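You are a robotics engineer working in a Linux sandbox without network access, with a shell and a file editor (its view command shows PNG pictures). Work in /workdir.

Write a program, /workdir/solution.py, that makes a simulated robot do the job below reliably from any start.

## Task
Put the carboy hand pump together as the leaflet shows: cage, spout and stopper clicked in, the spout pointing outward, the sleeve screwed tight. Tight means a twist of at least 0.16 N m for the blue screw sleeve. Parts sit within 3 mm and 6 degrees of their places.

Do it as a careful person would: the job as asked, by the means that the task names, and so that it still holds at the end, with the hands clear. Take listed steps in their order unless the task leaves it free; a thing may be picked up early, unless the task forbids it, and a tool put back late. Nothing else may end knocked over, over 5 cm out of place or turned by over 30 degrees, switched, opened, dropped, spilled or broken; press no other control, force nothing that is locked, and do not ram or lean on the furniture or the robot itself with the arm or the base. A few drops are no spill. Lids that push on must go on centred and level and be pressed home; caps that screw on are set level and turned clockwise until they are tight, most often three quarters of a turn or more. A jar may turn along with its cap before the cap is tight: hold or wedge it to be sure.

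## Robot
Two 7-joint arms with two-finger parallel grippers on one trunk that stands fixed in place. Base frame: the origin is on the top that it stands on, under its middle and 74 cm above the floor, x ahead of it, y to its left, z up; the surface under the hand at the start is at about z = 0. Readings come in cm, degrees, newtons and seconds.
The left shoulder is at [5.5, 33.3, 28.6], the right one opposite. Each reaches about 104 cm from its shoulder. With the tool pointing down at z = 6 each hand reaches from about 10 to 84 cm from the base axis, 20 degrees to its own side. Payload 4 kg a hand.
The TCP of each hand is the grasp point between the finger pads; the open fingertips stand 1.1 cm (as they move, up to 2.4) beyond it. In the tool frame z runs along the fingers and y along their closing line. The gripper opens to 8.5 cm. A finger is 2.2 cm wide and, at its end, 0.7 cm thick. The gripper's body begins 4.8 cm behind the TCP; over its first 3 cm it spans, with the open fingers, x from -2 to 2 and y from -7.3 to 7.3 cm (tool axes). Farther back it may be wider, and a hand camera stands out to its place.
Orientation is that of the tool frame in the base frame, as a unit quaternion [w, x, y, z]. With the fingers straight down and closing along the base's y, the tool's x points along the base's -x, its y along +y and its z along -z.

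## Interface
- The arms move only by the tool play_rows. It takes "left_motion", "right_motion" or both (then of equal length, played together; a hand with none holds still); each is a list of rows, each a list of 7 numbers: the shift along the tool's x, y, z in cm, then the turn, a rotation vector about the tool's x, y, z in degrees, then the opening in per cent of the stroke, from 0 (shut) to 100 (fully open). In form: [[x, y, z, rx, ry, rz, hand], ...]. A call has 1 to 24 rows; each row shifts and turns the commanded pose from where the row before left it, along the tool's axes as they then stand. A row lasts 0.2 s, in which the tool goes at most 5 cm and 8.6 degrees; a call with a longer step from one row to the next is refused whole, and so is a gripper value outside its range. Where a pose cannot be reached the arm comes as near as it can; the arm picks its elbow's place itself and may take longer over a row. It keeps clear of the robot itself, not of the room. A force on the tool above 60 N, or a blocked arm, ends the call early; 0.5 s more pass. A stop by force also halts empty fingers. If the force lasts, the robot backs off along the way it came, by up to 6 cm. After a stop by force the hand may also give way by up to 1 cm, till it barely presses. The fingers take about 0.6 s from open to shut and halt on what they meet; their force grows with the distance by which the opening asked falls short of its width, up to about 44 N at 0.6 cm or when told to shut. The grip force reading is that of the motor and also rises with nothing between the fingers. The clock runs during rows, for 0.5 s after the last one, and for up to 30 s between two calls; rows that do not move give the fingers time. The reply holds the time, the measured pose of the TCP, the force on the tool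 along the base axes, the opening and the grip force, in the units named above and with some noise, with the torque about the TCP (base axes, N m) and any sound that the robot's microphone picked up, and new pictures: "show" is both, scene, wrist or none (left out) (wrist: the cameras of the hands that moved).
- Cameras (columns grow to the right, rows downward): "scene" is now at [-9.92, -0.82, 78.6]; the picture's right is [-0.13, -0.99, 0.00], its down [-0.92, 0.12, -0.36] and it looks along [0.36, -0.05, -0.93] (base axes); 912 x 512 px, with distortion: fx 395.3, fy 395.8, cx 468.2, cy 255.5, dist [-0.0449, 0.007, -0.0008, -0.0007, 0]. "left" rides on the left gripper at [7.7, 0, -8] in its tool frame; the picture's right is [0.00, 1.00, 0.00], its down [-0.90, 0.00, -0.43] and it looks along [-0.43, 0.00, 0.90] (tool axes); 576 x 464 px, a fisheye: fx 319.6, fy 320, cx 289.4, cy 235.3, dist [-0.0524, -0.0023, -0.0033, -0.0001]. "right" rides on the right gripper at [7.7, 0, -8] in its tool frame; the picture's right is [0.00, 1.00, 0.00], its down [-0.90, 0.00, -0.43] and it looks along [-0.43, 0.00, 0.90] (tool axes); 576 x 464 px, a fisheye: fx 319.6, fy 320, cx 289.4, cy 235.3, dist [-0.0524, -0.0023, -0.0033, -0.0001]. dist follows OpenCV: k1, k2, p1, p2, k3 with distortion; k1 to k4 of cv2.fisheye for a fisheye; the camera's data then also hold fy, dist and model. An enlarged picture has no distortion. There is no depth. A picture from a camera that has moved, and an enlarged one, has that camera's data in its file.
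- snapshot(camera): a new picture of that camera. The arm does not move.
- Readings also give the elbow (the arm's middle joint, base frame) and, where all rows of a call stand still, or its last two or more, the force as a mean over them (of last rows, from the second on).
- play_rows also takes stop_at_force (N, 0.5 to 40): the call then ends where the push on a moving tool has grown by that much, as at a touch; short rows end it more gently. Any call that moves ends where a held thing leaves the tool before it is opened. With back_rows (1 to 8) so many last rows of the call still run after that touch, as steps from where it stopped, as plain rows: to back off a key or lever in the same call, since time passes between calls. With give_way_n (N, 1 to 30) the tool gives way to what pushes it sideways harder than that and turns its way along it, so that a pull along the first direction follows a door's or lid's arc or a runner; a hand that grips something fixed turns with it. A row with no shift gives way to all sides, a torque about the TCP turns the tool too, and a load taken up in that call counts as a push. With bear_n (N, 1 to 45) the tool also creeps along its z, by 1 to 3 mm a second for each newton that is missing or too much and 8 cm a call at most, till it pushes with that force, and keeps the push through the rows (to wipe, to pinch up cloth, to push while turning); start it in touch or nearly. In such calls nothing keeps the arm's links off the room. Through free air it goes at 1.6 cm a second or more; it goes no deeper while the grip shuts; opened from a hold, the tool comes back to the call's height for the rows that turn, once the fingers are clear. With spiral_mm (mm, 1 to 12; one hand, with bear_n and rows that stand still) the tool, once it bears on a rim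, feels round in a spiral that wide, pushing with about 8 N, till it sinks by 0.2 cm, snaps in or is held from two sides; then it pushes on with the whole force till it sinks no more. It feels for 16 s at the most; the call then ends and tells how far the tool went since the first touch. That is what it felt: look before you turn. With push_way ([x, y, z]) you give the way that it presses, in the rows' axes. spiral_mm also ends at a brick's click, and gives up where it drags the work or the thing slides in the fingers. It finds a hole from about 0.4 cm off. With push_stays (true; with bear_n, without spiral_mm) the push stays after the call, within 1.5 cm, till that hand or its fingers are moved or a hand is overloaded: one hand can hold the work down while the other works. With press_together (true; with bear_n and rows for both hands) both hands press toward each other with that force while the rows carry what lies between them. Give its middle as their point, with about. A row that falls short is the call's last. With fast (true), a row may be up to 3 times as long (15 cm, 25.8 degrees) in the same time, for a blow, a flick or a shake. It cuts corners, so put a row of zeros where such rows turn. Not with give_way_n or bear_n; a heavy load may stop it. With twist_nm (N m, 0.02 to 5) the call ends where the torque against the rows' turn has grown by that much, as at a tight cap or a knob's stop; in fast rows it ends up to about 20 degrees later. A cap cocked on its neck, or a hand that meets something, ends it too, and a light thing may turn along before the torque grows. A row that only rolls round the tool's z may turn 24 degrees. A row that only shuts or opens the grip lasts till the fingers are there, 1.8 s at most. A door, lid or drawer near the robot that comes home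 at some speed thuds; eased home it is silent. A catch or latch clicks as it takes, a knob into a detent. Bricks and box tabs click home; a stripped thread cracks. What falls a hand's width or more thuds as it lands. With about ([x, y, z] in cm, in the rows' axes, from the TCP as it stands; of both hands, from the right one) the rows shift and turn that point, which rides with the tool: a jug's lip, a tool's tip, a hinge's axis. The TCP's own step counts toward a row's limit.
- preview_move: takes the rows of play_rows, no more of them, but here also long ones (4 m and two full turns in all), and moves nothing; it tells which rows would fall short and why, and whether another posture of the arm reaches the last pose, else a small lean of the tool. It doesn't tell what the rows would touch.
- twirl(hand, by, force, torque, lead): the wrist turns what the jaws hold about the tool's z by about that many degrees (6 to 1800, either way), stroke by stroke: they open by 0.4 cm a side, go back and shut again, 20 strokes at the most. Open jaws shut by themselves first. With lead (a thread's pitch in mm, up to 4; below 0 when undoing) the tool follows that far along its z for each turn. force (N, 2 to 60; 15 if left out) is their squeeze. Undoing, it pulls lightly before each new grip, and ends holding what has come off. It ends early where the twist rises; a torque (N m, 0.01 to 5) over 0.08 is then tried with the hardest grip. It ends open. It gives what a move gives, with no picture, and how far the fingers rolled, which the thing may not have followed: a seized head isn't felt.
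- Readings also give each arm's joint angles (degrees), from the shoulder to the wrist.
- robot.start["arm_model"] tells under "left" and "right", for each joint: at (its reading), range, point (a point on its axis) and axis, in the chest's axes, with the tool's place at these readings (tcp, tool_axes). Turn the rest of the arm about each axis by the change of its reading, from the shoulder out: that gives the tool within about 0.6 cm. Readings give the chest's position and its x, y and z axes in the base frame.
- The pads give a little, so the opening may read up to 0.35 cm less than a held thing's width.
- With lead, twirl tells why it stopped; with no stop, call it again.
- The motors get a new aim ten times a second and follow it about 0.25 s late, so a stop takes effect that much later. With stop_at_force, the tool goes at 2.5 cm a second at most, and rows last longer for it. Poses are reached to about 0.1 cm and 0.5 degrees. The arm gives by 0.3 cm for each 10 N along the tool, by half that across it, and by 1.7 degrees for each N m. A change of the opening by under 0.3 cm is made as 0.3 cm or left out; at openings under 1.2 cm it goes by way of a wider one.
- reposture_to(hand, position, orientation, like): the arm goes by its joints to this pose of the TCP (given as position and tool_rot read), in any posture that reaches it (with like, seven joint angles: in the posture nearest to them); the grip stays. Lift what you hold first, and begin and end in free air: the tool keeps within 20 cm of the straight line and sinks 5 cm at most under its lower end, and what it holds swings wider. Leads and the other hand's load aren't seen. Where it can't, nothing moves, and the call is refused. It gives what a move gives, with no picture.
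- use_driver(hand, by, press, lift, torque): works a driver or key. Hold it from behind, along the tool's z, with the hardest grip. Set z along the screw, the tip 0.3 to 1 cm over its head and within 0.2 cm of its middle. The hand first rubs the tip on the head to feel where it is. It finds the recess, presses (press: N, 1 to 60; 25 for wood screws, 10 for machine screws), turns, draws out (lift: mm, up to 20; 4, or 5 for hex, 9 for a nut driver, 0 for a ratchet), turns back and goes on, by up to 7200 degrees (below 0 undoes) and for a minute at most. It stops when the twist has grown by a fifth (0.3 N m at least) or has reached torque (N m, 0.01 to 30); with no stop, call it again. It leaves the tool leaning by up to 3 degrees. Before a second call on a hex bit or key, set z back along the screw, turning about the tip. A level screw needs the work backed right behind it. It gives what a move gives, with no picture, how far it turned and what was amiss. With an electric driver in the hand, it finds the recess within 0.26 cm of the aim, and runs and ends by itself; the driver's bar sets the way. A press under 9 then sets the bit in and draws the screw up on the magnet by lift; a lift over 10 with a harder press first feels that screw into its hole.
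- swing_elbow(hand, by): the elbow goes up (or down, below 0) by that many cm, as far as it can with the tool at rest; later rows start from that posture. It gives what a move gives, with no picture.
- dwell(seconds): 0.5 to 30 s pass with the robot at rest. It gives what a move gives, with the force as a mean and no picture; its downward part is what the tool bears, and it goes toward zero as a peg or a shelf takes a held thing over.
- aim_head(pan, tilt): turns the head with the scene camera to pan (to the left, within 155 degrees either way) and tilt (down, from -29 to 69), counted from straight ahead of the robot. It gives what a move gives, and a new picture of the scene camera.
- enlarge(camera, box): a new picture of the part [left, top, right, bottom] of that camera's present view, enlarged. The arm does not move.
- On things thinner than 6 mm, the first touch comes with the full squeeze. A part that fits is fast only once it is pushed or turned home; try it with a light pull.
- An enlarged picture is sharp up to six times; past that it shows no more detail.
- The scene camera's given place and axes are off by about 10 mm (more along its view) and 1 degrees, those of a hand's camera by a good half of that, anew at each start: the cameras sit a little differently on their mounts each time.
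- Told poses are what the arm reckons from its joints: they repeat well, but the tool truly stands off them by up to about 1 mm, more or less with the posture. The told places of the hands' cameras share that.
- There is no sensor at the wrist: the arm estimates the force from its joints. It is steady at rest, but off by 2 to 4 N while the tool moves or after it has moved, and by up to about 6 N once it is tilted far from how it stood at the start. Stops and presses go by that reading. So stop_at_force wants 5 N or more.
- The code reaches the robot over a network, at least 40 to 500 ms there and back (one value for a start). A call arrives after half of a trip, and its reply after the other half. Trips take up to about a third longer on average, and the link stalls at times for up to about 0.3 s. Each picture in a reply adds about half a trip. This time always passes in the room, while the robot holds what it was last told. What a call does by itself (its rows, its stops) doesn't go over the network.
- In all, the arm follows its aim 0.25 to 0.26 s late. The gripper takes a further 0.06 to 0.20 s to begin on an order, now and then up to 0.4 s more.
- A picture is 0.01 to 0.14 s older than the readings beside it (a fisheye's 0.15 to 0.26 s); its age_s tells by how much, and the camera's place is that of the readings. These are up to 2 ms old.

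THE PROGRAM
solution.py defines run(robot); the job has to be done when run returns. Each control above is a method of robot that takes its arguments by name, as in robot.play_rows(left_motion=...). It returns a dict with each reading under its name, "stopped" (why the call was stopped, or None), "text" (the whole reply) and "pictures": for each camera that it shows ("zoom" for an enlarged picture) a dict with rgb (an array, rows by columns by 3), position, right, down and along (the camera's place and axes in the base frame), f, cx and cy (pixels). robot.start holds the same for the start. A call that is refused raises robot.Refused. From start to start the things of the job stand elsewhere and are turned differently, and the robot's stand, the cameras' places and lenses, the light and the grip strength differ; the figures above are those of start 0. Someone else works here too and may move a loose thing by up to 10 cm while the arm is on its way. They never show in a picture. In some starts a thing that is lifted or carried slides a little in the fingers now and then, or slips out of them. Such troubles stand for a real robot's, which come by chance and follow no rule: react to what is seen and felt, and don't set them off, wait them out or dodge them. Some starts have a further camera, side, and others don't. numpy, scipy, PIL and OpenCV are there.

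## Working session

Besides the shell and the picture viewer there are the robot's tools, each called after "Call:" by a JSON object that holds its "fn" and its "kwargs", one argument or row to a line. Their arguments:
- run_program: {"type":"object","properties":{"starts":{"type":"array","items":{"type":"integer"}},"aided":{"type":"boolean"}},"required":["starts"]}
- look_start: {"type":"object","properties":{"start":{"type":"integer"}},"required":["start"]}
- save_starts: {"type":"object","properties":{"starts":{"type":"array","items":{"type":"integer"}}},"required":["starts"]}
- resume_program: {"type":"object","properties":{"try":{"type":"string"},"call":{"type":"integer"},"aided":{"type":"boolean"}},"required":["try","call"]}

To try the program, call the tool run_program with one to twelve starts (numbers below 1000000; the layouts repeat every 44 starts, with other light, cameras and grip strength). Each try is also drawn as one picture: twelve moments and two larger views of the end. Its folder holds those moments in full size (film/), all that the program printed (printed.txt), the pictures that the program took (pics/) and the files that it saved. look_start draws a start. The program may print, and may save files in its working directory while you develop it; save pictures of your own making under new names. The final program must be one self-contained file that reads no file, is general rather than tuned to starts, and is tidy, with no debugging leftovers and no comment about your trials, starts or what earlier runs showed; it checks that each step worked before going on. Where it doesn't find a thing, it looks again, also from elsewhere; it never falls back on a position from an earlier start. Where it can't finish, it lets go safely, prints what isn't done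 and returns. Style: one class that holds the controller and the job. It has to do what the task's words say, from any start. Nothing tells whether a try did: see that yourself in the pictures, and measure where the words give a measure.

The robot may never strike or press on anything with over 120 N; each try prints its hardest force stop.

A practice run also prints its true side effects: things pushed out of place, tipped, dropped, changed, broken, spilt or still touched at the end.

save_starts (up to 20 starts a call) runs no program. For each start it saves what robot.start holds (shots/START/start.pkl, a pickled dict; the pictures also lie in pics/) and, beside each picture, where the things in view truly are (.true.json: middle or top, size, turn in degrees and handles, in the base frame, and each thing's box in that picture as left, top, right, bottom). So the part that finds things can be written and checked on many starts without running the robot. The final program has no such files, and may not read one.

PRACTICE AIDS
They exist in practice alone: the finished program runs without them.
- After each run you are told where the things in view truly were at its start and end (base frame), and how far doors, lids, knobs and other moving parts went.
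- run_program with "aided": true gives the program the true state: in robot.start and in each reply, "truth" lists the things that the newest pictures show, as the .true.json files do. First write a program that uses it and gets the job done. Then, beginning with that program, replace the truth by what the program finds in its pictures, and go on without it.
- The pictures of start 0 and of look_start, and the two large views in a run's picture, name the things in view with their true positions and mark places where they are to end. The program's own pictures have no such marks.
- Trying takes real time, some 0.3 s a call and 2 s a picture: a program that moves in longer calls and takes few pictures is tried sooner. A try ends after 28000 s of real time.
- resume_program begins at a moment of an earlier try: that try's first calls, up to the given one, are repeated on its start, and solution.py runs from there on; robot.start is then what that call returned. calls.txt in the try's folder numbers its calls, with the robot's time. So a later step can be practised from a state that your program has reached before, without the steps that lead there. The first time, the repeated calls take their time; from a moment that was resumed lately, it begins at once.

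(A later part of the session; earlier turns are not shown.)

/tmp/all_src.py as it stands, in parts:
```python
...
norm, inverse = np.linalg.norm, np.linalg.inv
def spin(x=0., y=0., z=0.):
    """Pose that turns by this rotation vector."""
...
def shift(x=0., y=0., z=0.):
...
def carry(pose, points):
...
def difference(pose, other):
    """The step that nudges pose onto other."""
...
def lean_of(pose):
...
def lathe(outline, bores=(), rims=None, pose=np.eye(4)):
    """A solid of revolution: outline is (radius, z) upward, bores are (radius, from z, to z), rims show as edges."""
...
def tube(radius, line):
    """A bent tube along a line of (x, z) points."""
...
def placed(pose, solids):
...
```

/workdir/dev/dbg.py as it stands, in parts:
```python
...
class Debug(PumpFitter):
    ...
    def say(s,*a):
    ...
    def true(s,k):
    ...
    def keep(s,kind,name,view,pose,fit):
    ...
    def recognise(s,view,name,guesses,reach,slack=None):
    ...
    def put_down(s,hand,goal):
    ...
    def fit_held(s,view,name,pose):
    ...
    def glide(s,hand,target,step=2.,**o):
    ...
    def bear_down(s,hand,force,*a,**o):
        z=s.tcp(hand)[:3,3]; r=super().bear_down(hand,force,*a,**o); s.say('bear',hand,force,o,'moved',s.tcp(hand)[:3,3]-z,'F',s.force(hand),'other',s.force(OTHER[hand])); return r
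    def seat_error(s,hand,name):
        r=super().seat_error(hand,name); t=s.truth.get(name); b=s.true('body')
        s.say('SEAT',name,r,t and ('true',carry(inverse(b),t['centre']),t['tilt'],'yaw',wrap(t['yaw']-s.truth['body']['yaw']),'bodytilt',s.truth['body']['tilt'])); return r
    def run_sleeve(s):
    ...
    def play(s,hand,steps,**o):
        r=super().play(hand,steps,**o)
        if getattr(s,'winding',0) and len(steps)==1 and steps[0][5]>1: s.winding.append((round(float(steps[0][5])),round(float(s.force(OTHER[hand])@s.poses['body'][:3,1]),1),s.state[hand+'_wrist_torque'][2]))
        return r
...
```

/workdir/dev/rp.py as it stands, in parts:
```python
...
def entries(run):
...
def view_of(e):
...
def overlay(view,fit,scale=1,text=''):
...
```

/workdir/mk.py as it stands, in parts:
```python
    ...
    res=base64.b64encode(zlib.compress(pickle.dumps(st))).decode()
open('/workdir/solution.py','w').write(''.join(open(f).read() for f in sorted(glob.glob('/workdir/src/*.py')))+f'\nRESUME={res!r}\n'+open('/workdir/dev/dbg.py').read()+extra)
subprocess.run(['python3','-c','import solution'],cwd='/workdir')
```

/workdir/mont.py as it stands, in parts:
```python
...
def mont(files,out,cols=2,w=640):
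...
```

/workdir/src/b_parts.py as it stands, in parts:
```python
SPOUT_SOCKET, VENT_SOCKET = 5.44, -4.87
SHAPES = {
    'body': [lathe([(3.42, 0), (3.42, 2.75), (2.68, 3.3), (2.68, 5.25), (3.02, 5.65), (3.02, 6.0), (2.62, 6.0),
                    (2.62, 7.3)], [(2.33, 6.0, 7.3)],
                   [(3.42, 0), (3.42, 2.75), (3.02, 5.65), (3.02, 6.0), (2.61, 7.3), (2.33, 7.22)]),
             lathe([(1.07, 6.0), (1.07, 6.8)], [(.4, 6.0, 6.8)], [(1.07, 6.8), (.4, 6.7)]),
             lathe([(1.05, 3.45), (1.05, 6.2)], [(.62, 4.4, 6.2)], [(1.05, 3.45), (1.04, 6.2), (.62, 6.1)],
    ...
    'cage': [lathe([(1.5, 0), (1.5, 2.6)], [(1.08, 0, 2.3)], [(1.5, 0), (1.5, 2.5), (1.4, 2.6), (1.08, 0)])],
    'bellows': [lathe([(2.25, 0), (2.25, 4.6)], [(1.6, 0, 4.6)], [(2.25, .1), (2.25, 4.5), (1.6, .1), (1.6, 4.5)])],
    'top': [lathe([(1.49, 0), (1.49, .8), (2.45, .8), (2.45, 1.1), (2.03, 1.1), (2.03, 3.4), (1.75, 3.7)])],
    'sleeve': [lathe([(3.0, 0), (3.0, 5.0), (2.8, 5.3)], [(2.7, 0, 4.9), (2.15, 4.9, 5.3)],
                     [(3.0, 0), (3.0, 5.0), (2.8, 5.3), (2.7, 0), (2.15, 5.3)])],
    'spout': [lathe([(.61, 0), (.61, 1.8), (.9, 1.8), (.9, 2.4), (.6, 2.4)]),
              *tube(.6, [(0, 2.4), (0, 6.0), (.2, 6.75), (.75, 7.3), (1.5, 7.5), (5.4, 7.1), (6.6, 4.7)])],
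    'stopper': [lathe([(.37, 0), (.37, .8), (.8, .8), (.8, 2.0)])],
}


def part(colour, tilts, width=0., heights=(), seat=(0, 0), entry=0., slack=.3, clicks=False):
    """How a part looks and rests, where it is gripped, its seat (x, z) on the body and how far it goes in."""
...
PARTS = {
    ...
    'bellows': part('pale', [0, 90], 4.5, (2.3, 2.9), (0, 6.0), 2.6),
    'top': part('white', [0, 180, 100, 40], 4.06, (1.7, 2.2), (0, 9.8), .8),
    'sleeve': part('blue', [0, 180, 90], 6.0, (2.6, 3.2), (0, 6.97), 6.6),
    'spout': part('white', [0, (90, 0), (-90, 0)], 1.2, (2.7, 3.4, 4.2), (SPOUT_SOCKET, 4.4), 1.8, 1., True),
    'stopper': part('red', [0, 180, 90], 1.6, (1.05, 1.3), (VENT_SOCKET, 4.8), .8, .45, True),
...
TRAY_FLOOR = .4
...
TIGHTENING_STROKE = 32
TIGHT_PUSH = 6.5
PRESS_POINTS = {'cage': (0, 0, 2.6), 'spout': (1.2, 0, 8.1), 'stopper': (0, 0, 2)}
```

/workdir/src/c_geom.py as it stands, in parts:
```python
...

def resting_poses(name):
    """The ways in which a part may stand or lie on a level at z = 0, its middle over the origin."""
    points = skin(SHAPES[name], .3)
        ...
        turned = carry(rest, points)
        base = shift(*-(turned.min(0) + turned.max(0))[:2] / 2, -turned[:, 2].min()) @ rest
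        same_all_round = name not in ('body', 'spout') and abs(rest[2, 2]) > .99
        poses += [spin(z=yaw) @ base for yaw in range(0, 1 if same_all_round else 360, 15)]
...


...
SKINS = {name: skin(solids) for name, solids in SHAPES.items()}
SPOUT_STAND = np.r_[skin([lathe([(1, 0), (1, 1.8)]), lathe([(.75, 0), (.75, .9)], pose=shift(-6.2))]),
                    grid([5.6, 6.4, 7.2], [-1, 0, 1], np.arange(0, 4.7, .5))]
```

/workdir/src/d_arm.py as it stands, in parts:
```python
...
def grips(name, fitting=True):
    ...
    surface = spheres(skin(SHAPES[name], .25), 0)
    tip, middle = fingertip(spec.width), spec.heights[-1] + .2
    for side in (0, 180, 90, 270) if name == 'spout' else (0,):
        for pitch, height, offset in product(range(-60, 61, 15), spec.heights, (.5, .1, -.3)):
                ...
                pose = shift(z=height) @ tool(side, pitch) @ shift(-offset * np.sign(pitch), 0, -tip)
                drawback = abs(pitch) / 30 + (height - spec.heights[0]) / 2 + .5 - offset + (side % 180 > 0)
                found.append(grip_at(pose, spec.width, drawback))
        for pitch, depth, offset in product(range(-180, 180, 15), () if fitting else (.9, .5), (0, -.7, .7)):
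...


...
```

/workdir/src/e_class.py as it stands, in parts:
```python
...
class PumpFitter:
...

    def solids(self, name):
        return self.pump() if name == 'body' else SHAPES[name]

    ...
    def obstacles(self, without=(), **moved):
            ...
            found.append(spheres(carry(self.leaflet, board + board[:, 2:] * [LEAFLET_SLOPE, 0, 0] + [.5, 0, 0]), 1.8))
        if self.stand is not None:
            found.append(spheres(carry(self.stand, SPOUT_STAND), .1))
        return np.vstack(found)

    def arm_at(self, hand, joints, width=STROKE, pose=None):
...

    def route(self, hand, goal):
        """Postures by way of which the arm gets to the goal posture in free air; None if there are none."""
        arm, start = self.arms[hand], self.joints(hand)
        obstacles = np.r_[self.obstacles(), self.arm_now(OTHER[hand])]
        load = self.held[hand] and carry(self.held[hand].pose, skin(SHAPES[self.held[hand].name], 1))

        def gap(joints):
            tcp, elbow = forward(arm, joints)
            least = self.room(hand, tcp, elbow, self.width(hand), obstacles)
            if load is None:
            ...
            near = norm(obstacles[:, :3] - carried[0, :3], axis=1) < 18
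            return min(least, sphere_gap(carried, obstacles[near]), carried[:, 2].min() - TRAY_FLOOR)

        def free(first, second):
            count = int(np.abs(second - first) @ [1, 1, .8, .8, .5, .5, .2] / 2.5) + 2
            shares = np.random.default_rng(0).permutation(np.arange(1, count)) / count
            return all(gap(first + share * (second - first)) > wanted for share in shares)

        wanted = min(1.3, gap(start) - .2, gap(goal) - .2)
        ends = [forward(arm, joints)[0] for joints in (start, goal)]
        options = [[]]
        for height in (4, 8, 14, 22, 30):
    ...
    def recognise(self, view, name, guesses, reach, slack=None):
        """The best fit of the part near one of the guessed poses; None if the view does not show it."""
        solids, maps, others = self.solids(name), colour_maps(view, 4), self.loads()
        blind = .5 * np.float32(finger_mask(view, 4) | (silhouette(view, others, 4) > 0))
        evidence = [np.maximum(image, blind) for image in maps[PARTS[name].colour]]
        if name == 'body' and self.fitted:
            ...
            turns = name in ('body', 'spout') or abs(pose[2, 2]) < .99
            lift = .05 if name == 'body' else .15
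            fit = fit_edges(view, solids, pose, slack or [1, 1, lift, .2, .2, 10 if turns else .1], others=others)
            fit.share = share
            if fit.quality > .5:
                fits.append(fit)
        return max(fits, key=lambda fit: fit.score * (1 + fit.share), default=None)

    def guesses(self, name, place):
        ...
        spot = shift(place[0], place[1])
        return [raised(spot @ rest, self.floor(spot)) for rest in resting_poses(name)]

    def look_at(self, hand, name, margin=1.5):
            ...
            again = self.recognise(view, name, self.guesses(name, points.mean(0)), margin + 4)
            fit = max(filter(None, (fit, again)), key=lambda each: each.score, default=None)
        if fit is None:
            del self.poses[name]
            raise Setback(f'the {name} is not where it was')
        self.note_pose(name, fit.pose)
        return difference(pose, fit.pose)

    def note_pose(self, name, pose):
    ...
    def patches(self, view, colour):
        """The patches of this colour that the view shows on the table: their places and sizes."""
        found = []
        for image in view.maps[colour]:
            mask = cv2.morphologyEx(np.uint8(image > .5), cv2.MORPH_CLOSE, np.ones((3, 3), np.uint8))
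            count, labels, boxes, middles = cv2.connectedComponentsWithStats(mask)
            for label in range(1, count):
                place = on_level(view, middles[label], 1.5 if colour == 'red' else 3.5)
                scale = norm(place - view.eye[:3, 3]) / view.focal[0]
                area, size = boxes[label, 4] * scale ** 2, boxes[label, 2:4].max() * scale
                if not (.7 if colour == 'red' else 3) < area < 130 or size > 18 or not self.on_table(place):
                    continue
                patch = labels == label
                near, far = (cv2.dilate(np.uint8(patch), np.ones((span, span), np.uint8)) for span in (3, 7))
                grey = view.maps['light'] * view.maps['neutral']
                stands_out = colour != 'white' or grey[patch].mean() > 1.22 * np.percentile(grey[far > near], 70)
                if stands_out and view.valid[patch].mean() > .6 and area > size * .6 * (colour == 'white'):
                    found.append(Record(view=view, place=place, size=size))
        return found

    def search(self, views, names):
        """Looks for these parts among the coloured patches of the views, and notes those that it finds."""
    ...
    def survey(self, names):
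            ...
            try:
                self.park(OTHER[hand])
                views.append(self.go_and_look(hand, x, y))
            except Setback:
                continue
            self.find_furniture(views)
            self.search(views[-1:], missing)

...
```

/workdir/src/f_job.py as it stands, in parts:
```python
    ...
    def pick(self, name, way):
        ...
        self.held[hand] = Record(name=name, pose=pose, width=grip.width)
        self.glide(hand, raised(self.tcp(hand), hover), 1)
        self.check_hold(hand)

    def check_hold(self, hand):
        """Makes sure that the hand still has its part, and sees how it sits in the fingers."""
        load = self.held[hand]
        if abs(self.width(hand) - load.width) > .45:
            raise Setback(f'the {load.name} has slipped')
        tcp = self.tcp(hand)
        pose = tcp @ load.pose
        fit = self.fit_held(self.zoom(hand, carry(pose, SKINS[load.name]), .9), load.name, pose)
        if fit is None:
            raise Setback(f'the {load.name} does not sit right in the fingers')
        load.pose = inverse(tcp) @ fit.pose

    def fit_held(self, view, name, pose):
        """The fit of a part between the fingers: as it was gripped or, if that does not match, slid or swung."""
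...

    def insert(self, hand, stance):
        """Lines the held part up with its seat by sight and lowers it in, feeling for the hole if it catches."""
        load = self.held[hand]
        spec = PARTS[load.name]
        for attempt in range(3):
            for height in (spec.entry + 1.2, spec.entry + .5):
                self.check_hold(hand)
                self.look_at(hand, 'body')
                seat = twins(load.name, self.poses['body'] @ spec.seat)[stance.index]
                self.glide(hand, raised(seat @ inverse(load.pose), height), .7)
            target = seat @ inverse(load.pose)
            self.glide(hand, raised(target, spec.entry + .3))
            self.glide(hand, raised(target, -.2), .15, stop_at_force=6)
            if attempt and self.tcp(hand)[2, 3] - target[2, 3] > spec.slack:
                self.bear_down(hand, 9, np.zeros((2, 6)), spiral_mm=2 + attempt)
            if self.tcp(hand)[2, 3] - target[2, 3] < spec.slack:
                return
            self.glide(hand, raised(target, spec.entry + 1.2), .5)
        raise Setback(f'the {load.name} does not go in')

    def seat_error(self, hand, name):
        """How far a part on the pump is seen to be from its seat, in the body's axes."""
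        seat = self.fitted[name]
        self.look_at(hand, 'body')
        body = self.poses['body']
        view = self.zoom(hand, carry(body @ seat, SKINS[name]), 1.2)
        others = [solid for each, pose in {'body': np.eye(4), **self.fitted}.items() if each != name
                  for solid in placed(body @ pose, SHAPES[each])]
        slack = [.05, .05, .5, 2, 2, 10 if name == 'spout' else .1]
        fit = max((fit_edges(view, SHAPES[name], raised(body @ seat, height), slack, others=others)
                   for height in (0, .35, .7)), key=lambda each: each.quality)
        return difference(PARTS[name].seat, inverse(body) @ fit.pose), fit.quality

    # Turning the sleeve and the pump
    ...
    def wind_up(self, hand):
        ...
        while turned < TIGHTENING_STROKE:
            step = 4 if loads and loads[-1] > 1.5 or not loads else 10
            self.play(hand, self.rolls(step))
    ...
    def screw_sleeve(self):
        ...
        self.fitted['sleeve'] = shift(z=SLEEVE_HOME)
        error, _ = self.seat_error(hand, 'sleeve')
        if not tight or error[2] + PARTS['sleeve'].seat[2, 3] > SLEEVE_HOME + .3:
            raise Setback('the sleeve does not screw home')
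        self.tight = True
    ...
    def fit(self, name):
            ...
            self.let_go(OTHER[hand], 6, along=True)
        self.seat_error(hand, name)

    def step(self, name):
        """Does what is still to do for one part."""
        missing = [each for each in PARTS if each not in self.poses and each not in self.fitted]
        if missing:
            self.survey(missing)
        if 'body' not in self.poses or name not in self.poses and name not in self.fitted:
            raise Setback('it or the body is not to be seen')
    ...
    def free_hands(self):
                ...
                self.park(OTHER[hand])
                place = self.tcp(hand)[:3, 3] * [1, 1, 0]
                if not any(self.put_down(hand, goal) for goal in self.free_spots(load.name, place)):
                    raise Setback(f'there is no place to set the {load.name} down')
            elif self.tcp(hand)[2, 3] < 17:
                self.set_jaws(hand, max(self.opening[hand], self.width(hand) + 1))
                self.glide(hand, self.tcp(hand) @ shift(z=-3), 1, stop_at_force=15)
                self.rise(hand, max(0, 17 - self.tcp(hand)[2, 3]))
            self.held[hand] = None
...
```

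```bash
cd /workdir; python3 - <<'E'
import json,glob,collections,numpy as np
for n in range(28):
    T={}
    for f in glob.glob(f'shots/{n}/pics/*.true.json')+glob.glob(f'shots/{n}/*.true.json'):
        d=json.load(open(f)); d=d if isinstance(d,list) else d.get('things',d)
        for t in d: T[t['name']]=t
    if n==0: print(list(T), T[list(T)[0]].keys())
    known=('valve','cage','bellows','top','sleeve','spout','stopper','body','tray','leaflet')
    print(n,[(k,np.round(t.get('centre',t.get('top',[0]))).astype(int).tolist(),np.round(t.get('size',[0])).astype(int).tolist()) for k,t in T.items() if not any(x in k for x in known) or k=='leaflet'], [ (t['centre'],t['tilt'],t['yaw']) for k,t in T.items() if 'stopper' in k])
E
```

```text
['hand pump body', 'red mushroom valve', 'pale blue bellows', 'white push top', 'white valve cage', 'blue screw sleeve', 'white spout', 'red vent stopper', 'hand pump leaflet', 'spout parts tray', 'valve parts tray'] dict_keys(['name', 'centre', 'size', 'yaw', 'tilt', 'foot_top_z', 'box'])
0 [] [([31.9, -25.2, 1.2], 90, 130.0)]
1 [('carboy pump', [93, 26, 27], [0])] [([30.2, -25.5, 1.2], 90, -106.0)]
2 [] [([22.1, -34.9, 1.6], 0, -78.0)]
3 [] [([23.6, -31.8, 1.2], 90, 76.0)]
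4 [] [([24.3, -33.9, 1.2], 90, 57.0)]
5 [] [([28.1, -35.1, 1.2], 90, -25.0)]
6 [] [([23.2, -23.4, 1.2], 90, 23.0)]
7 [] [([71.4, -7.1, 1.2], 90, -77.0)]
8 [('carboy pump', [93, 21, 27], [0])] [([29.0, -36.9, 1.2], 90, 108.0)]
9 [('carboy pump', [88, 31, 27], [0])] [([17.4, -31.8, 1.6], 0, -85.0)]
10 [] [([28.4, -29.7, 1.2], 90, -144.0)]
11 [('carboy pump', [93, 36, 27], [0])] [([21.8, -23.9, 1.2], 90, -79.0)]
12 [('carboy pump', [93, 36, 27], [0])] [([23.2, -24.1, 1.2], 90, 160.0)]
13 [] [([29.8, -23.4, 1.2], 90, -54.0)]
14 [] [([21.2, -34.7, 1.6], 0, -90.0)]
15 [] [([21.5, -37.3, 1.2], 90, 33.0)]
16 [] [([26.9, -17.0, 1.2], 90, -100.0)]
17 [] [([21.7, -24.6, 1.2], 90, -67.0)]
18 [] [([22.9, -23.6, 1.2], 90, 69.0)]
19 [('carboy pump', [93, 36, 27], [0])] [([22.3, -27.0, 1.6], 0, -83.0)]
20 [] [([22.5, -26.2, 1.6], 0, -91.0)]
21 [('carboy pump', [93, 21, 27], [0])] [([21.6, -38.0, 1.6], 0, -93.0)]
22 [] [([26.5, -21.3, 1.2], 90, 164.0)]
23 [] [([30.5, -33.8, 1.2], 90, 30.0)]
24 [] [([30.5, -19.0, 1.2], 90, -11.0)]
25 [] [([21.3, -35.2, 1.6], 0, -87.0)]
26 [] [([22.8, -24.3, 1.2], 90, 45.0)]
27 [] [([22.7, -26.1, 1.2], 90, 67.0)]
```

```bash
cd /workdir; cp -r src /tmp/src_v1; python3 - <<'E'
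import json,glob,numpy as np
for n in range(28):
    T={}
    for f in glob.glob(f'shots/{n}/pics/*.true.json')+glob.glob(f'shots/{n}/*.true.json'):
        d=json.load(open(f)); d=d if isinstance(d,list) else d.get('things',d)
        for t in d: T[t['name']]=t
    sp,st=T.get('white spout'),T.get('red vent stopper')
    if not sp or not st: print(n,'missing'); continue
    a=np.radians(sp['yaw']); R=np.array([[np.cos(a),np.sin(a)],[-np.sin(a),np.cos(a)]])
    tr=T['spout parts tray']; b=np.radians(tr['yaw']); Rt=np.array([[np.cos(b),np.sin(b)],[-np.sin(b),np.cos(b)]])
    print(n,'stopper in spout frame',np.round(R@(np.array(st['centre'][:2])-sp['centre'][:2])+[3.15,0],2),st['tilt'],'yaw rel',(st['yaw']-sp['yaw']+180)%360-180,'| spout in tray',np.round(Rt@(np.array(sp['centre'][:2])-tr['centre'][:2]),1),sp['yaw']-tr['yaw'],'stopper in tray',np.round(Rt@(np.array(st['centre'][:2])-tr['centre'][:2]),1), sp['size'] if n==0 else '')
E
```

```text
0 stopper in spout frame [ 9.71 -1.57] 90 yaw rel 132.0 | spout in tray [4.9 1.3] 90.0 stopper in tray [6.4 7.8] [8.1, 1.8, 8.1]
1 stopper in spout frame [ 1.99 10.17] 90 yaw rel -104.0 | spout in tray [4.8 1.3] 90.0 stopper in tray [-5.4  0.1] 
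2 stopper in spout frame [-6.13  0.13] 0 yaw rel -90.0 | spout in tray [4.9 1.2] 90.0 stopper in tray [ 4.7 -8.1] 
3 stopper in spout frame [-4.13  2.84] 90 yaw rel 68.0 | spout in tray [4.8 1.2] 90.0 stopper in tray [ 2. -6.] 
4 stopper in spout frame [-3.75  1.3 ] 90 yaw rel 57.0 | spout in tray [4.8 1.2] 90.0 stopper in tray [ 3.5 -5.7] 
5 stopper in spout frame [1.02 6.56] 90 yaw rel -31.0 | spout in tray [4.9 1.3] 90.0 stopper in tray [-1.7 -0.8] 
6 stopper in spout frame [-4.32  0.96] 90 yaw rel 21.0 | spout in tray [4.7 1.3] 90.0 stopper in tray [ 3.8 -6.1] 
7 stopper in spout frame [-3.4   1.61] 90 yaw rel -160.0 | spout in tray [4.8 1.2] 89.0 stopper in tray [ 3.1 -5.3] 
8 stopper in spout frame [0.6  4.67] 90 yaw rel 111.0 | spout in tray [4.7 1.1] 90.0 stopper in tray [ 0.1 -1.4] 
9 stopper in spout frame [-6.09 -0.09] 0 yaw rel -90.0 | spout in tray [4.7 1.3] 90.0 stopper in tray [ 4.8 -8. ] 
10 stopper in spout frame [3.28 7.28] 90 yaw rel -161.0 | spout in tray [4.9 1.2] 90.0 stopper in tray [-2.4  1.4] 
11 stopper in spout frame [-6.56  2.74] 90 yaw rel -81.0 | spout in tray [4.7 1.2] 90.0 stopper in tray [ 2.  -8.5] 
12 stopper in spout frame [-4.44  1.89] 90 yaw rel 167.0 | spout in tray [4.8 1.2] 90.0 stopper in tray [ 2.9 -6.4] 
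13 stopper in spout frame [ 2.67 11.83] 90 yaw rel -36.0 | spout in tray [4.8 1.3] 90.0 stopper in tray [-7.   0.8] 
14 stopper in spout frame [-6.05  0.  ] 0 yaw rel -90.0 | spout in tray [4.8 1.3] 90.0 stopper in tray [ 4.8 -7.9] 
15 stopper in spout frame [-3.6   3.01] 90 yaw rel 39.0 | spout in tray [4.9 1.2] 90.0 stopper in tray [ 1.9 -5.5] 
16 stopper in spout frame [-1.15  7.8 ] 90 yaw rel -100.0 | spout in tray [4.8 1.2] 90.0 stopper in tray [-3.  -3.1] 
17 stopper in spout frame [-5.25  8.  ] 90 yaw rel -67.0 | spout in tray [4.8 1.2] 90.0 stopper in tray [-3.2 -7.2] 
18 stopper in spout frame [-5.07  1.83] 90 yaw rel 66.0 | spout in tray [4.8 1.2] 90.0 stopper in tray [ 2.9 -7.1] 
19 stopper in spout frame [-6.03 -0.08] 0 yaw rel -90.0 | spout in tray [4.8 1.2] 90.0 stopper in tray [ 4.9 -8. ] 
20 stopper in spout frame [-6.05 -0.06] 0 yaw rel -90.0 | spout in tray [4.8 1.2] 90.0 stopper in tray [ 4.8 -8. ] 
21 stopper in spout frame [-6.06 -0.08] 0 yaw rel -90.0 | spout in tray [4.7 1.2] 90.0 stopper in tray [ 4.8 -8. ] 
22 stopper in spout frame [-0.35  5.2 ] 90 yaw rel 164.0 | spout in tray [4.8 1.2] 90.0 stopper in tray [-0.4 -2.3] 
23 stopper in spout frame [2.62 3.16] 90 yaw rel 25.0 | spout in tray [4.8 1.2] 90.0 stopper in tray [1.7 0.7] 
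24 stopper in spout frame [ 1.85 11.38] 90 yaw rel -10.0 | spout in tray [4.8 1.2] 90.0 stopper in tray [-6.6 -0.1] 
25 stopper in spout frame [-6.06  0.08] 0 yaw rel -90.0 | spout in tray [4.9 1.2] 90.0 stopper in tray [ 4.8 -8. ] 
26 stopper in spout frame [-3.51  0.85] 90 yaw rel 42.0 | spout in tray [4.8 1.2] 90.0 stopper in tray [ 3.9 -5.5] 
27 stopper in spout frame [-4.54 -1.07] 90 yaw rel 60.0 | spout in tray [4.8 1.2] 90.0 stopper in tray [ 5.9 -6.5] 
```

```bash
cd /workdir; python3 - <<'E'
from sub import sub
B,C,D,E_,F='src/b_parts.py','src/c_geom.py','src/d_arm.py','src/e_class.py','src/f_job.py'
sub(B,"""    'bellows': [lathe([(2.25, 0), (2.25, 4.6)], [(1.6, 0, 4.6)], [(2.25, .1), (2.25, 4.5), (1.6, .1), (1.6, 4.5)])],
    'top': [lathe([(1.49, 0), (1.49, .8), (2.45, .8), (2.45, 1.1), (2.03, 1.1), (2.03, 3.4), (1.75, 3.7)])],
""","""    'bellows': [lathe([(2.27, 0), (2.27, 4.6)], [(1.66, 0, 4.6)], [(2.27, .1), (2.27, 4.5), (1.68, 0), (1.68, 4.6)])],
    'top': [lathe([(1.35, 0), (1.49, .2), (1.49, .8), (2.48, .8), (2.48, 1.1), (2.06, 1.1), (2.06, 3.25), (1.8, 3.7)],
                  rims=[(1.35, 0), (2.48, .8), (2.48, 1.1), (2.06, 1.1), (1.8, 3.7)])],
""")
sub(B,"""              *tube(.6, [(0, 2.4), (0, 6.0), (.2, 6.75), (.75, 7.3), (1.5, 7.5), (5.4, 7.1), (6.6, 4.7)])],
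    'stopper': [lathe([(.37, 0), (.37, .8), (.8, .8), (.8, 2.0)])],
}
""","""              *tube(.6, [(0, 2.4), (0, 5.9), (.2, 6.7), (.75, 7.28), (1.55, 7.5), (5.25, 7.14), (5.95, 6.85),
                         (6.38, 6.25), (6.68, 4.6)])],
    'stopper': [lathe([(.37, 0), (.37, .8), (.8, .8), (.8, 1.92), (.73, 2.0)], rims=[(.37, 0), (.8, .8), (.76, 1.97)])],
}
STOPPER_RING = shift(-6.06, 0, .1)
SPOUT_STAND = [lathe([(1, -.1), (1, 1.75)]), lathe([(.77, -.2), (.77, .8)], pose=STOPPER_RING),
               lathe([(.85, -.1), (.85, 4.5)], pose=shift(6.65))]
""")
sub(B,"""'top': part('white', [0, 180, 100, 40], 4.06,""","""'top': part('white', [0, 180, 100, 40], 4.1,""")
sub(B,"""1.2, (2.7, 3.4, 4.2), (SPOUT_SOCKET""","""1.2, (4.4, 3.6, 2.8), (SPOUT_SOCKET""")
sub(B,"TIGHT_PUSH = 6.5","TIGHT_PUSH = 4.5")
sub(C,"""SPOUT_STAND = np.r_[skin([lathe([(1, 0), (1, 1.8)]), lathe([(.75, 0), (.75, .9)], pose=shift(-6.2))]),
                    grid([5.6, 6.4, 7.2], [-1, 0, 1], np.arange(0, 4.7, .5))]
""","")
sub(C,"""        base = shift(*-(turned.min(0) + turned.max(0))[:2] / 2, -turned[:, 2].min()) @ rest
""","""        in_stand = .1 if name == 'spout' and rest[2, 2] > .99 else 0
        base = shift(*-(turned.min(0) + turned.max(0))[:2] / 2, in_stand - turned[:, 2].min()) @ rest
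""")
sub(D,"""    tip, middle = fingertip(spec.width), spec.heights[-1] + .2
""","""    tip, middle = fingertip(spec.width), max(spec.heights) + .2
""")
sub(D,"""                drawback = abs(pitch) / 30 + (height - spec.heights[0]) / 2 + .5 - offset + (side % 180 > 0)
""","""                drawback = abs(pitch) / 30 + abs(height - spec.heights[0]) / 2 + .5 - offset + min(side, 1) * 1.5
""")
sub(E_,"""        if self.stand is not None:
            found.append(spheres(carry(self.stand, SPOUT_STAND), .1))
        return np.vstack(found)
""","""        if self.stand is not None:
            found.append(spheres(skin(self.fixtures(), .35), .05))
        return np.vstack(found)
""")
sub(E_,"""    def solids(self, name):
""","""    def fixtures(self):
        \"\"\"The stands of the spout and the stopper.\"\"\"
        return [] if self.stand is None else placed(self.stand, SPOUT_STAND)

    def solids(self, name):
""")
E
cat sub.py; cat dev/pl.py; grep -n "stopper" runs/018_start2/log.txt | cut -c1-180 | head -20
```

```text
def sub(f,a,b,n=1):
    f='/workdir/'+f; s=open(f).read(); assert s.count(a)>=1,(f,a); assert n==0 or s.count(a)==n,(f,a,s.count(a)); open(f,'w').write(s.replace(a,b))
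# offline check of the planner on true layouts
from rp import *
import time
H={'valve':2,'cage':2.6,'bellows':4.6,'top':3.7,'sleeve':5.3,'stopper':2}
def layout(st):
    T={}
    for f in glob.glob(f'/workdir/shots/{st}/pics/*.true.json'):
        for t in json.load(open(f))['things']: T[t['name'] if 'tray' in t['name'] else t['name'].split()[-1]]=t
    d=PumpFitter(Record(start=pickle.load(open(f'/workdir/shots/{st}/start.pkl','rb'))))
    for k,t in T.items():
        c=np.array(t['centre'],float) if 'centre' in t else None
        if k=='body': d.poses[k]=shift(c[0],c[1],0)@spin(z=t['yaw'])@shift(-.415)
        elif k=='spout': d.note_pose(k,shift(c[0],c[1],.5)@spin(z=t['yaw'])@shift(-3.15))
        elif k in H: d.poses[k]=shift(*c)@spin(z=t['yaw']+90)@spin(y=t['tilt'])@shift(z=-H[k]/2)
        elif 'tray' in k: d.trays.append(shift(c[0],c[1])@spin(z=t['yaw']+90))
        elif k=='leaflet': d.leaflet=shift(c[0],c[1])@spin(z=t['yaw']+90)@shift(-9.65)
    d.top=np.ones((200,280),np.uint8); d.top[:20]=0
    return d
def dry(d,out):
    def pick(name,way):
        d.way=way; d.name=name
        out.append(f"{name[:3]}:{way.hand[0]}{way.cost:.1f}/g{180-lean_of(way.grip.pose):.0f}/l{180-lean_of(way.stance.pose):.0f}"+('n' if way.opening<way.grip.width+1 else ''))
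    def put(hand,goal): d.poses[d.name]=goal; out.append(f'>{goal[:2,3].round()}l{lean_of(goal):.0f}'); return True
    def move(goal): out.append(f"MOVE{difference(d.poses['body'],goal)[[0,1,5]].round()}"); d.poses['body']=goal
    d.pick,d.put_down,d.move_pump=pick,put,move
if __name__=='__main__':
  for st in map(int,sys.argv[1:]):
    d=layout(st); out=[]; t=time.time(); dry(d,out)
    for k in ORDER:
      try:
        if k in d.poses:
            d.fetch(k); del d.poses[k]
        d.fitted[k]=PARTS[k].seat
        if k=='sleeve':
            d.fitted[k]=shift(z=6); p=d.arrange_empty(k,[SLEEVE_GRIP]); out.append(f"T:{p.hand[0]}{p.cost:.1f}@{yaw_of(d.poses['body']):.0f}")
        if PARTS[k].clicks: p=d.arrange_empty(k,presses(k)); out.append(f'P{p.hand[0]}{p.cost:.1f}')
      except Setback as e: out.append('!!'+str(e)); d.fitted[k]=PARTS[k].seat; d.poses.pop(k,None)
    print(st,' '.join(out),f'{time.time()-t:.0f}s',flush=True)
36:[64] see#24 r stopper 26 [ 22.15 -35.44   2.37] yaw 180 lean 180 q 0.67 share 0.63 sc 2.6 err [ 0.05 -0.54 -0.23] tilt 180/0
265:[474] PLAN stopper 0 None 0.0s
266:[474] PRINT stopper: there is no way to take the stopper
268:[482] PLAN stopper 0 None 0.0s
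269:[482] PRINT stopper: there is no way to take the stopper
271:[487] PLAN stopper 0 None 0.0s
272:[487] PRINT stopper: there is no way to take the stopper
274:[489] PLAN stopper 0 None 0.0s
275:[489] PRINT stopper: there is no way to take the stopper
277:[491] PLAN stopper 0 None 0.0s
278:[491] PRINT stopper: there is no way to take the stopper
280:[493] PLAN stopper 0 None 0.0s
281:[493] PRINT stopper: there is no way to take the stopper
283:[495] PLAN stopper 0 None 0.0s
284:[495] PRINT stopper: there is no way to take the stopper
286:[497] PLAN stopper 0 None 0.0s
287:[497] PRINT stopper: there is no way to take the stopper
291:[504] PRINT Not done: stopper.
```

```bash
cd /workdir; python3 - <<'E'
from sub import sub
B,C,D,E_,F='src/b_parts.py','src/c_geom.py','src/d_arm.py','src/e_class.py','src/f_job.py'
sub(E_,'''    def route(self, hand, goal):
        """Postures by way of which the arm gets to the goal posture in free air; None if there are none."""
        arm, start = self.arms[hand], self.joints(hand)
        obstacles = np.r_[self.obstacles(), self.arm_now(OTHER[hand])]
        load = self.held[hand] and carry(self.held[hand].pose, skin(SHAPES[self.held[hand].name], 1))

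        def gap(joints):
            tcp, elbow = forward(arm, joints)
''','''    def gauge(self, hand):
        """A function that tells how much room the arm and its load would have in a posture."""
        obstacles = np.r_[self.obstacles(), self.arm_now(OTHER[hand])]
        load = self.held[hand] and carry(self.held[hand].pose, skin(SHAPES[self.held[hand].name], 1))

        def gap(joints):
            tcp, elbow = forward(self.arms[hand], joints)
''')
sub(E_,'''carried[:, 2].min() - TRAY_FLOOR)

        def free(first, second):
''','''carried[:, 2].min() - TRAY_FLOOR)

        return gap

    def route(self, hand, goal):
        """Postures by way of which the arm gets to the goal posture in free air; None if there are none."""
        arm, start, gap = self.arms[hand], self.joints(hand), self.gauge(hand)

        def free(first, second):
''')
sub(E_,'''        solids, maps, others = self.solids(name), colour_maps(view, 4), self.loads()
''','''        solids, maps, others = self.solids(name), colour_maps(view, 4), self.loads()
        others += self.fixtures() if name in ('spout', 'stopper') else []
''')
sub(E_,'''            lift = .05 if name == 'body' else .15
''','''            lift = .05 if name in ('body', 'spout') else .12
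''')
sub(E_,'''            fit.share = share
            if fit.quality > .5:
                fits.append(fit)
        return max(fits, key=lambda fit: fit.score * (1 + fit.share), default=None)
''','''            fit.share, fit.merit = share, fit.score * (1 + share) * (.8 if lean_of(pose) > 135 else 1)
            if fit.quality > .5:
                fits.append(fit)
        return max(fits, key=lambda fit: fit.merit, default=None)
''')
sub(E_,'''        return [raised(spot @ rest, self.floor(spot)) for rest in resting_poses(name)]
''','''        found = [raised(spot @ rest, self.floor(spot)) for rest in resting_poses(name)]
        if name == 'stopper' and self.stand is not None:
            ring = self.stand @ STOPPER_RING
            found += [ring] * int(norm(ring[:2, 3] - place[:2]) < 2.5)
        return found
''')
sub(E_,'''            fit = max(filter(None, (fit, again)), key=lambda each: each.score, default=None)
        if fit is None:
            del self.poses[name]
            raise Setback(f'the {name} is not where it was')
        self.note_pose(name, fit.pose)
        return difference(pose, fit.pose)
''','''            fit = max(filter(None, (fit, again)), key=lambda each: each.merit, default=None)
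        if fit:
            self.note_pose(name, fit.pose)
        else:
            del self.poses[name]
            self.search([self.snapshot(hand)], [name])
        if name not in self.poses:
            raise Setback(f'the {name} is not where it was')
        return difference(pose, self.poses[name])
''')
sub(E_,'''        found = []
        for colour in sorted({PARTS[name].colour for name in names}):
            seen = [self.surface(name) for name in self.poses]
            for patch in sorted((patch for view in views for patch in self.patches(view, colour)),
                                key=lambda patch: norm(patch.place - patch.view.eye[:3, 3]) - patch.size):
                if any(norm(each - patch.place, axis=1).min() < min(2.2, 14 - patch.size) for each in seen):
                    continue
                close = self.zoom(patch.view.hand, patch.place[None], patch.size / 2 + 3)
                for name in names:
                    fit = (colour == PARTS[name].colour
                           and self.recognise(close, name, self.guesses(name, patch.place), 7))
                    if fit and fit.quality > .62 and fit.share > .3:
                        found.append((fit, name))
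                        seen.append(self.surface(name, fit.pose))
        for fit, name in sorted(found, key=lambda entry: -entry[0].quality * (1 + entry[0].share)):
            if name not in self.poses and all(
                    cdist(self.surface(name, fit.pose), self.surface(each)).min(1).mean() > 1 for each in self.poses):
                self.note_pose(name, fit.pose)
''','''        for colour in ('blue', 'pale', 'white', 'red'):
            wanted, found = [name for name in names if PARTS[name].colour == colour], []
            seen = [self.surface(name) for name in self.poses if name in self.fitted or name == 'body'
                    or PARTS[name].colour == colour]
            for patch in sorted((patch for view in views if wanted for patch in self.patches(view, colour)),
                                key=lambda patch: norm(patch.place - patch.view.eye[:3, 3]) - patch.size):
                if any(norm(each - patch.place, axis=1).min() < min(2.2, 14 - patch.size) for each in seen):
                    continue
                close = self.zoom(patch.view.hand, patch.place[None], patch.size / 2 + 3)
                for name in wanted:
                    fit = self.recognise(close, name, self.guesses(name, patch.place), 7)
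                    if fit and fit.quality > .62 and fit.share > .3:
                        found.append((fit, name))
                        seen.append(self.surface(name, fit.pose))
            for fit, name in sorted(found, key=lambda entry: -entry[0].quality * (1 + entry[0].share)):
                points = self.surface(name, fit.pose)
                if name not in self.poses and all(cdist(points, self.surface(each)).min(1).mean() > 1
                                                  for each in self.poses):
                    self.note_pose(name, fit.pose)
''')
sub(E_,"""            seen = [self.surface(name) for name in self.poses if name in self.fitted or name == 'body'
                    or PARTS[name].colour == colour]
""","""            seen = [self.surface(name) for name in self.poses if name == 'body' or PARTS[name].colour == colour]
""")

sub(F,'''        self.glide(hand, raised(self.tcp(hand), hover), 1)
        self.check_hold(hand)

    def check_hold(self, hand):
        """Makes sure that the hand still has its part, and sees how it sits in the fingers."""
        load = self.held[hand]
        if abs(self.width(hand) - load.width) > .45:
            raise Setback(f'the {load.name} has slipped')
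        tcp = self.tcp(hand)
        pose = tcp @ load.pose
        fit = self.fit_held(self.zoom(hand, carry(pose, SKINS[load.name]), .9), load.name, pose)
        if fit is None:
            raise Setback(f'the {load.name} does not sit right in the fingers')
        load.pose = inverse(tcp) @ fit.pose
''','''        self.glide(hand, raised(self.tcp(hand), hover), 1)
        self.check_hold(hand)

    def see_load(self, hand):
        """Sees how the held part sits in the fingers; tells whether it is there."""
        load, tcp = self.held[hand], self.tcp(hand)
        pose = tcp @ load.pose
        fit = self.fit_held(self.zoom(hand, carry(pose, SKINS[load.name]), .9), load.name, pose)
        if fit:
            load.pose = inverse(tcp) @ fit.pose
        return fit is not None and abs(self.width(hand) - load.width) < .45

    def check_hold(self, hand):
        if not self.see_load(hand):
            raise Setback(f'the {self.held[hand].name} has slipped')
''')
sub(F,'''        self.check_hold(hand)
        target = twins(name, goal)[stance.index] @ inverse(self.held[hand].pose)
        self.glide(hand, raised(target, 2.5))
        self.glide(hand, raised(target, -.05), .2, stop_at_force=6)
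''','''        seen = self.see_load(hand)
        target = twins(name, goal)[stance.index] @ inverse(self.held[hand].pose)
        self.glide(hand, raised(target, 2.5 if seen else 4))
        self.glide(hand, raised(target, -.05), .2, stop_at_force=6)
''')
sub(F,'''    def insert(self, hand, stance):
        """Lines the held part up with its seat by sight and lowers it in, feeling for the hole if it catches."""
        load = self.held[hand]
        spec = PARTS[load.name]
        for attempt in range(3):
            for height in (spec.entry + 1.2, spec.entry + .5):
                self.check_hold(hand)
                self.look_at(hand, 'body')
                seat = twins(load.name, self.poses['body'] @ spec.seat)[stance.index]
                self.glide(hand, raised(seat @ inverse(load.pose), height), .7)
            target = seat @ inverse(load.pose)
            self.glide(hand, raised(target, spec.entry + .3))
            self.glide(hand, raised(target, -.2), .15, stop_at_force=6)
            if attempt and self.tcp(hand)[2, 3] - target[2, 3] > spec.slack:
                self.bear_down(hand, 9, np.zeros((2, 6)), spiral_mm=2 + attempt)
            if self.tcp(hand)[2, 3] - target[2, 3] < spec.slack:
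                return
            self.glide(hand, raised(target, spec.entry + 1.2), .5)
        raise Setback(f'the {load.name} does not go in')

    def seat_error(self, hand, name):
        """How far a part on the pump is seen to be from its seat, in the body's axes."""
        seat = self.fitted[name]
        self.look_at(hand, 'body')
        body = self.poses['body']
        view = self.zoom(hand, carry(body @ seat, SKINS[name]), 1.2)
        others = [solid for each, pose in {'body': np.eye(4), **self.fitted}.items() if each != name
                  for solid in placed(body @ pose, SHAPES[each])]
        slack = [.05, .05, .5, 2, 2, 10 if name == 'spout' else .1]
        fit = max((fit_edges(view, SHAPES[name], raised(body @ seat, height), slack, others=others)
                   for height in (0, .35, .7)), key=lambda each: each.quality)
        return difference(PARTS[name].seat, inverse(body) @ fit.pose), fit.quality
''','''    def peek(self, hand):
        """Looks at the pump from a little to the side, so that no part of it hides behind another."""
        here, gap = self.tcp(hand), self.gauge(hand)
        sides = [(gap(joints), side) for side in (3.5, -3.5)
                 for joints in [self.posture_near(hand, here @ shift(y=side), self.joints(hand))] if joints is not None]
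        room, side = max(sides, default=(0, 0))
        if room > .8:
            self.glide(hand, here @ shift(y=side))
        change = self.look_at(hand, 'body')
        if norm(change[:3]) > 1.2 or abs(change[5]) > 12:
            raise Setback('the body has moved')

    def insert(self, hand, stance):
        """Lines the held part up with its seat by sight and lowers it in, feeling for the hole if it catches."""
        load = self.held[hand]
        spec = PARTS[load.name]
        for attempt in range(3):
            self.peek(hand)
            seat = twins(load.name, self.poses['body'] @ spec.seat)[stance.index]
            self.glide(hand, raised(seat @ inverse(load.pose), spec.entry + 2.5))
            self.check_hold(hand)
            target = seat @ inverse(load.pose)
            self.glide(hand, raised(target, spec.entry + 1.2), .7)
            self.glide(hand, raised(target, spec.entry + .3), .7)
            touched = self.glide(hand, raised(target, -.5), .15, stop_at_force=6)
            if attempt and self.tcp(hand)[2, 3] - target[2, 3] > spec.slack:
                self.bear_down(hand, 9, np.zeros((2, 6)), spiral_mm=2 + attempt)
            if touched and self.tcp(hand)[2, 3] - target[2, 3] < spec.slack and self.width(hand) > load.width - .45:
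                return
            self.glide(hand, raised(target, spec.entry + 3), .5)
        raise Setback(f'the {load.name} does not go in')

    def inspect(self, hand, name):
        """The fit of a part on the pump; its error tells how far it is from where it should be, in the body's axes."""
        self.peek(hand)
        body = self.poses['body']
        seat = body @ self.fitted[name]
        view = self.zoom(hand, carry(seat, SKINS[name]), 1.2)
        others = [solid for each, pose in {'body': np.eye(4), **self.fitted}.items() if each != name
                  for solid in placed(body @ pose, SHAPES[each])]
        slack = [.05, .05, .5, 2, 2, 10 if name == 'spout' else .1]
        fit = max((fit_edges(view, SHAPES[name], raised(seat, height), slack, others=others)
                   for height in (0, .35, .7)), key=lambda each: each.quality)
        fit.share = colour_share(view, name, fit.pose, others)
        fit.error = difference(self.fitted[name], inverse(body) @ fit.pose)
        return fit

    def confirm(self, hand, name):
        """Makes sure that a part is seen in its seat. One that sits askew or lies elsewhere counts as loose again."""
        fit = self.inspect(hand, name)
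        askew = fit.error[2] > PARTS[name].slack + .15 or norm(fit.error[3:5]) > 6
        if self.clicked[name] or fit.share > .4 and not (askew and fit.quality > .7):
            return
        if fit.share > .4:
            self.poses[name] = fit.pose
        else:
            self.survey([name])
        if name in self.poses:
            del self.fitted[name]
            raise Setback(f'the {name} is not in its seat')
''')
sub(F,'''        error, _ = self.seat_error(hand, 'sleeve')
        if not tight or error[2] + PARTS['sleeve'].seat[2, 3] > SLEEVE_HOME + .3:
''','''        if not tight or self.inspect(hand, 'sleeve').error[2] > .3:
''')
sub(F,'''        self.seat_error(hand, name)

''','''        self.confirm(hand, name)

''')
sub(F,"step = 4 if loads and loads[-1] > 1.5 or not loads else 10","step = 8 if loads and loads[-1] < 1.5 else 3")
sub(F,'''        missing = [each for each in PARTS if each not in self.poses and each not in self.fitted]
        if missing:
            self.survey(missing)
''','''        self.find_missing([each for each in ORDER if each not in self.fitted] if self.setbacks in (2, 5) else [])
''')
sub(F,'''    def step(self, name):
''','''    def find_missing(self, doubted=()):
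        """Looks for all loose parts whose places are not known, or are in doubt."""
        known = {*self.poses, *self.fitted, *(load.name for load in self.held.values() if load)}
        missing = [name for name in PARTS if name not in known or name in doubted]
        if missing:
            self.survey(missing)

    def step(self, name):
''')
sub(F,'''                self.park(OTHER[hand])
                place = self.tcp(hand)[:3, 3] * [1, 1, 0]
                if not any(self.put_down(hand, goal) for goal in self.free_spots(load.name, place)):
                    raise Setback(f'there is no place to set the {load.name} down')
''','''                place = self.tcp(hand)[:3, 3] * [1, 1, 0]
                self.find_missing()
                self.park(OTHER[hand])
                if not any(self.put_down(hand, goal) for goal in self.free_spots(load.name, place)):
                    self.glide(hand, raised(self.tcp(hand), 3 - self.tcp(hand)[2, 3]), .4, stop_at_force=6)
                    self.let_go(hand, 14)
''')
sub(C,'''def resting_poses(name):
''','''def colour_share(view, name, pose, others):
    """How much of what the view should show of a part in this pose has the part's colour."""
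    points = carry(pose, SKINS[name])
    points = points[in_sight(view, points)]
    points = points[~behind_solids(points, view.eye[:3, 3], placed(pose, SHAPES[name]) + others)]
    image = colour_maps(view)[PARTS[name].colour][0]
    return sample(np.float32(image), project(view, points)).mean() if len(points) else 0.


def resting_poses(name):
''')
sub('dev/dbg.py','''    def seat_error(s,hand,name):
        r=super().seat_error(hand,name); t=s.truth.get(name); b=s.true('body')
        s.say('SEAT',name,r,t and''','''    def inspect(s,hand,name):
        r=super().inspect(hand,name); t=s.truth.get(name); b=s.true('body')
        if hasattr(r,'view'): s.keep('seat',name,r.view,r.pose,r)
        s.say(f'SEAT#{s.k}',name,r.error,f'q {r.quality:.2f} share {r.share:.2f}',t and''')
sub('dev/dbg.py',"s.state[hand+'_wrist_torque'][2]))","s.state[hand+'_wrist_torque'][2],s.state[OTHER[hand]+'_wrist_torque'][2]))")
E
cat > dev/t1.py <<'E'
from rp import *
d=PumpFitter(Record(start=pickle.load(open('/workdir/shots/2/start.pkl','rb'))))
for e in entries('018_start2'):
    if e['kind']=='held':
        v=view_of(e); name,pose=e['name'],e['prior']
        best=fit_edges(v,SHAPES[name],pose,[.3,.1,.06,.3,1,.3],v.tcp,reach=.15); f=d.fit_held(v,name,pose); I=inverse(v.tcp)
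        print(v.k,name,f'{best.quality:.2f} {f.quality:.2f}',difference(I@pose,I@f.pose))
    if e['kind']=='see' and e['name']=='stopper':
        v=view_of(e); d.stand=shift(28.07,-33.87,.5)@spin(z=11); d.trays=[shift(29,-28.6)@spin(z=12)]
        f=d.recognise(v,'stopper',d.guesses('stopper',np.array([22,-35,1.5])),7); print(v.k,'stopper',f and (f.pose[:3,3],lean_of(f.pose),f.quality,f.share))
E
cd dev; OMP_NUM_THREADS=1 python3 t1.py
```

```text
23 stopper None
24 stopper (array([ 22.12, -35.1 ,   0.54]), np.float64(0.006610100782549102), np.float64(0.8049034366668043), np.float64(0.6697092455486918))
25 stopper None
44 valve 0.88 0.94 [-0.03  0.    0.09  0.57  0.01  0.  ]
46 valve 0.89 0.89 [-0.04 -0.04 -0.    0.04  0.04  0.  ]
48 valve 0.94 0.94 [-0.    0.05 -0.01  0.04  0.01  0.  ]
53 cage 0.94 0.94 [-0.02 -0.03  0.03  0.03 -0.    0.  ]
55 cage 0.95 0.95 [ 0.03 -0.01 -0.01 -0.01  0.1   0.  ]
57 cage 0.94 0.94 [-0.01 -0.01 -0.04  0.03 -0.    0.  ]
63 bellows 0.82 0.82 [-0.03 -0.01 -0.05 -0.09  0.09  0.  ]
65 bellows 0.81 0.81 [-0.07 -0.07 -0.09 -0.08 -2.24  0.  ]
67 bellows 0.81 0.81 [ 0.06  0.03 -0.05 -0.05 -0.04  0.  ]
72 top 0.79 0.86 [  0.01  -0.03  -0.57   0.44 -10.34   0.5 ]
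74 top 0.86 0.86 [ 0.06  0.   -0.07 -0.01  1.51 -0.01]
76 top 0.85 0.85 [-0.02 -0.01 -0.08  0.04  1.73  0.02]
78 top 0.85 0.85 [-0.01  0.05 -0.07 -0.01  1.51 -0.  ]
80 top 0.86 0.86 [ 0.05 -0.01 -0.07  0.01  1.41  0.01]
82 top 0.59 0.74 [-0.09 -0.    0.47  0.11 10.36  0.17]
84 top 0.84 0.84 [-0.   -0.01 -0.05 -0.04  1.45 -0.01]
86 top 0.84 0.84 [ 0.04  0.04 -0.05 -0.07  1.56 -0.03]
89 top 0.70 0.76 [-0.21  0.01  0.16 -0.31 -1.   -0.02]
91 top 0.82 0.82 [-0.08 -0.02  0.07 -0.1   0.65 -0.  ]
93 top 0.76 0.83 [-0.02  0.01  0.12 -0.32  0.91 -0.03]
98 sleeve 0.88 0.88 [-0.05 -0.01  0.02  0.11  0.3  -0.  ]
100 sleeve 0.89 0.89 [ 0.05  0.04 -0.05  0.03  0.06 -0.  ]
102 sleeve 0.86 0.86 [ 0.02 -0.05 -0.02 -0.01 -0.02  0.  ]
124 spout 0.92 0.92 [-0.34  0.04  0.05  0.05  0.2   0.47]
127 spout 1.00 1.00 [-0.33 -0.02  0.07  0.03  0.05 -0.06]
129 spout 1.00 1.00 [-0.37 -0.01  0.06  0.01  0.16 -0.04]
131 spout 0.98 0.98 [-0.35  0.02  0.08  0.06  0.08 -0.06]
133 spout 1.00 1.00 [-0.39 -0.03  0.07  0.    0.2  -0.08]
```

```bash
cd /workdir/dev; cat > t2.py <<'E'
from rp import *
d=PumpFitter(Record(start=pickle.load(open('/workdir/shots/2/start.pkl','rb'))))
fs=[]
for e in entries('018_start2'):
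    if e['kind']=='held' and e['view']['k'] in (72,89):
        v=view_of(e); name,pose=e['name'],e['prior']
        best=fit_edges(v,SHAPES[name],pose,[.3,.1,.06,.3,1,.3],v.tcp,reach=.15); f=d.fit_held(v,name,pose)
        for i,g in enumerate((best,f)):
            fs.append(f'/tmp/o{v.k}_{i}.png'); cv2.imwrite(fs[-1],overlay(v,g,1.5,f'{g.quality:.2f} {g.score:.1f}'))
os.system('python3 /workdir/mont.py /tmp/m.png 2 640 '+' '.join(fs))
E
OMP_NUM_THREADS=1 python3 t2.py
```

```text
(no output)
```

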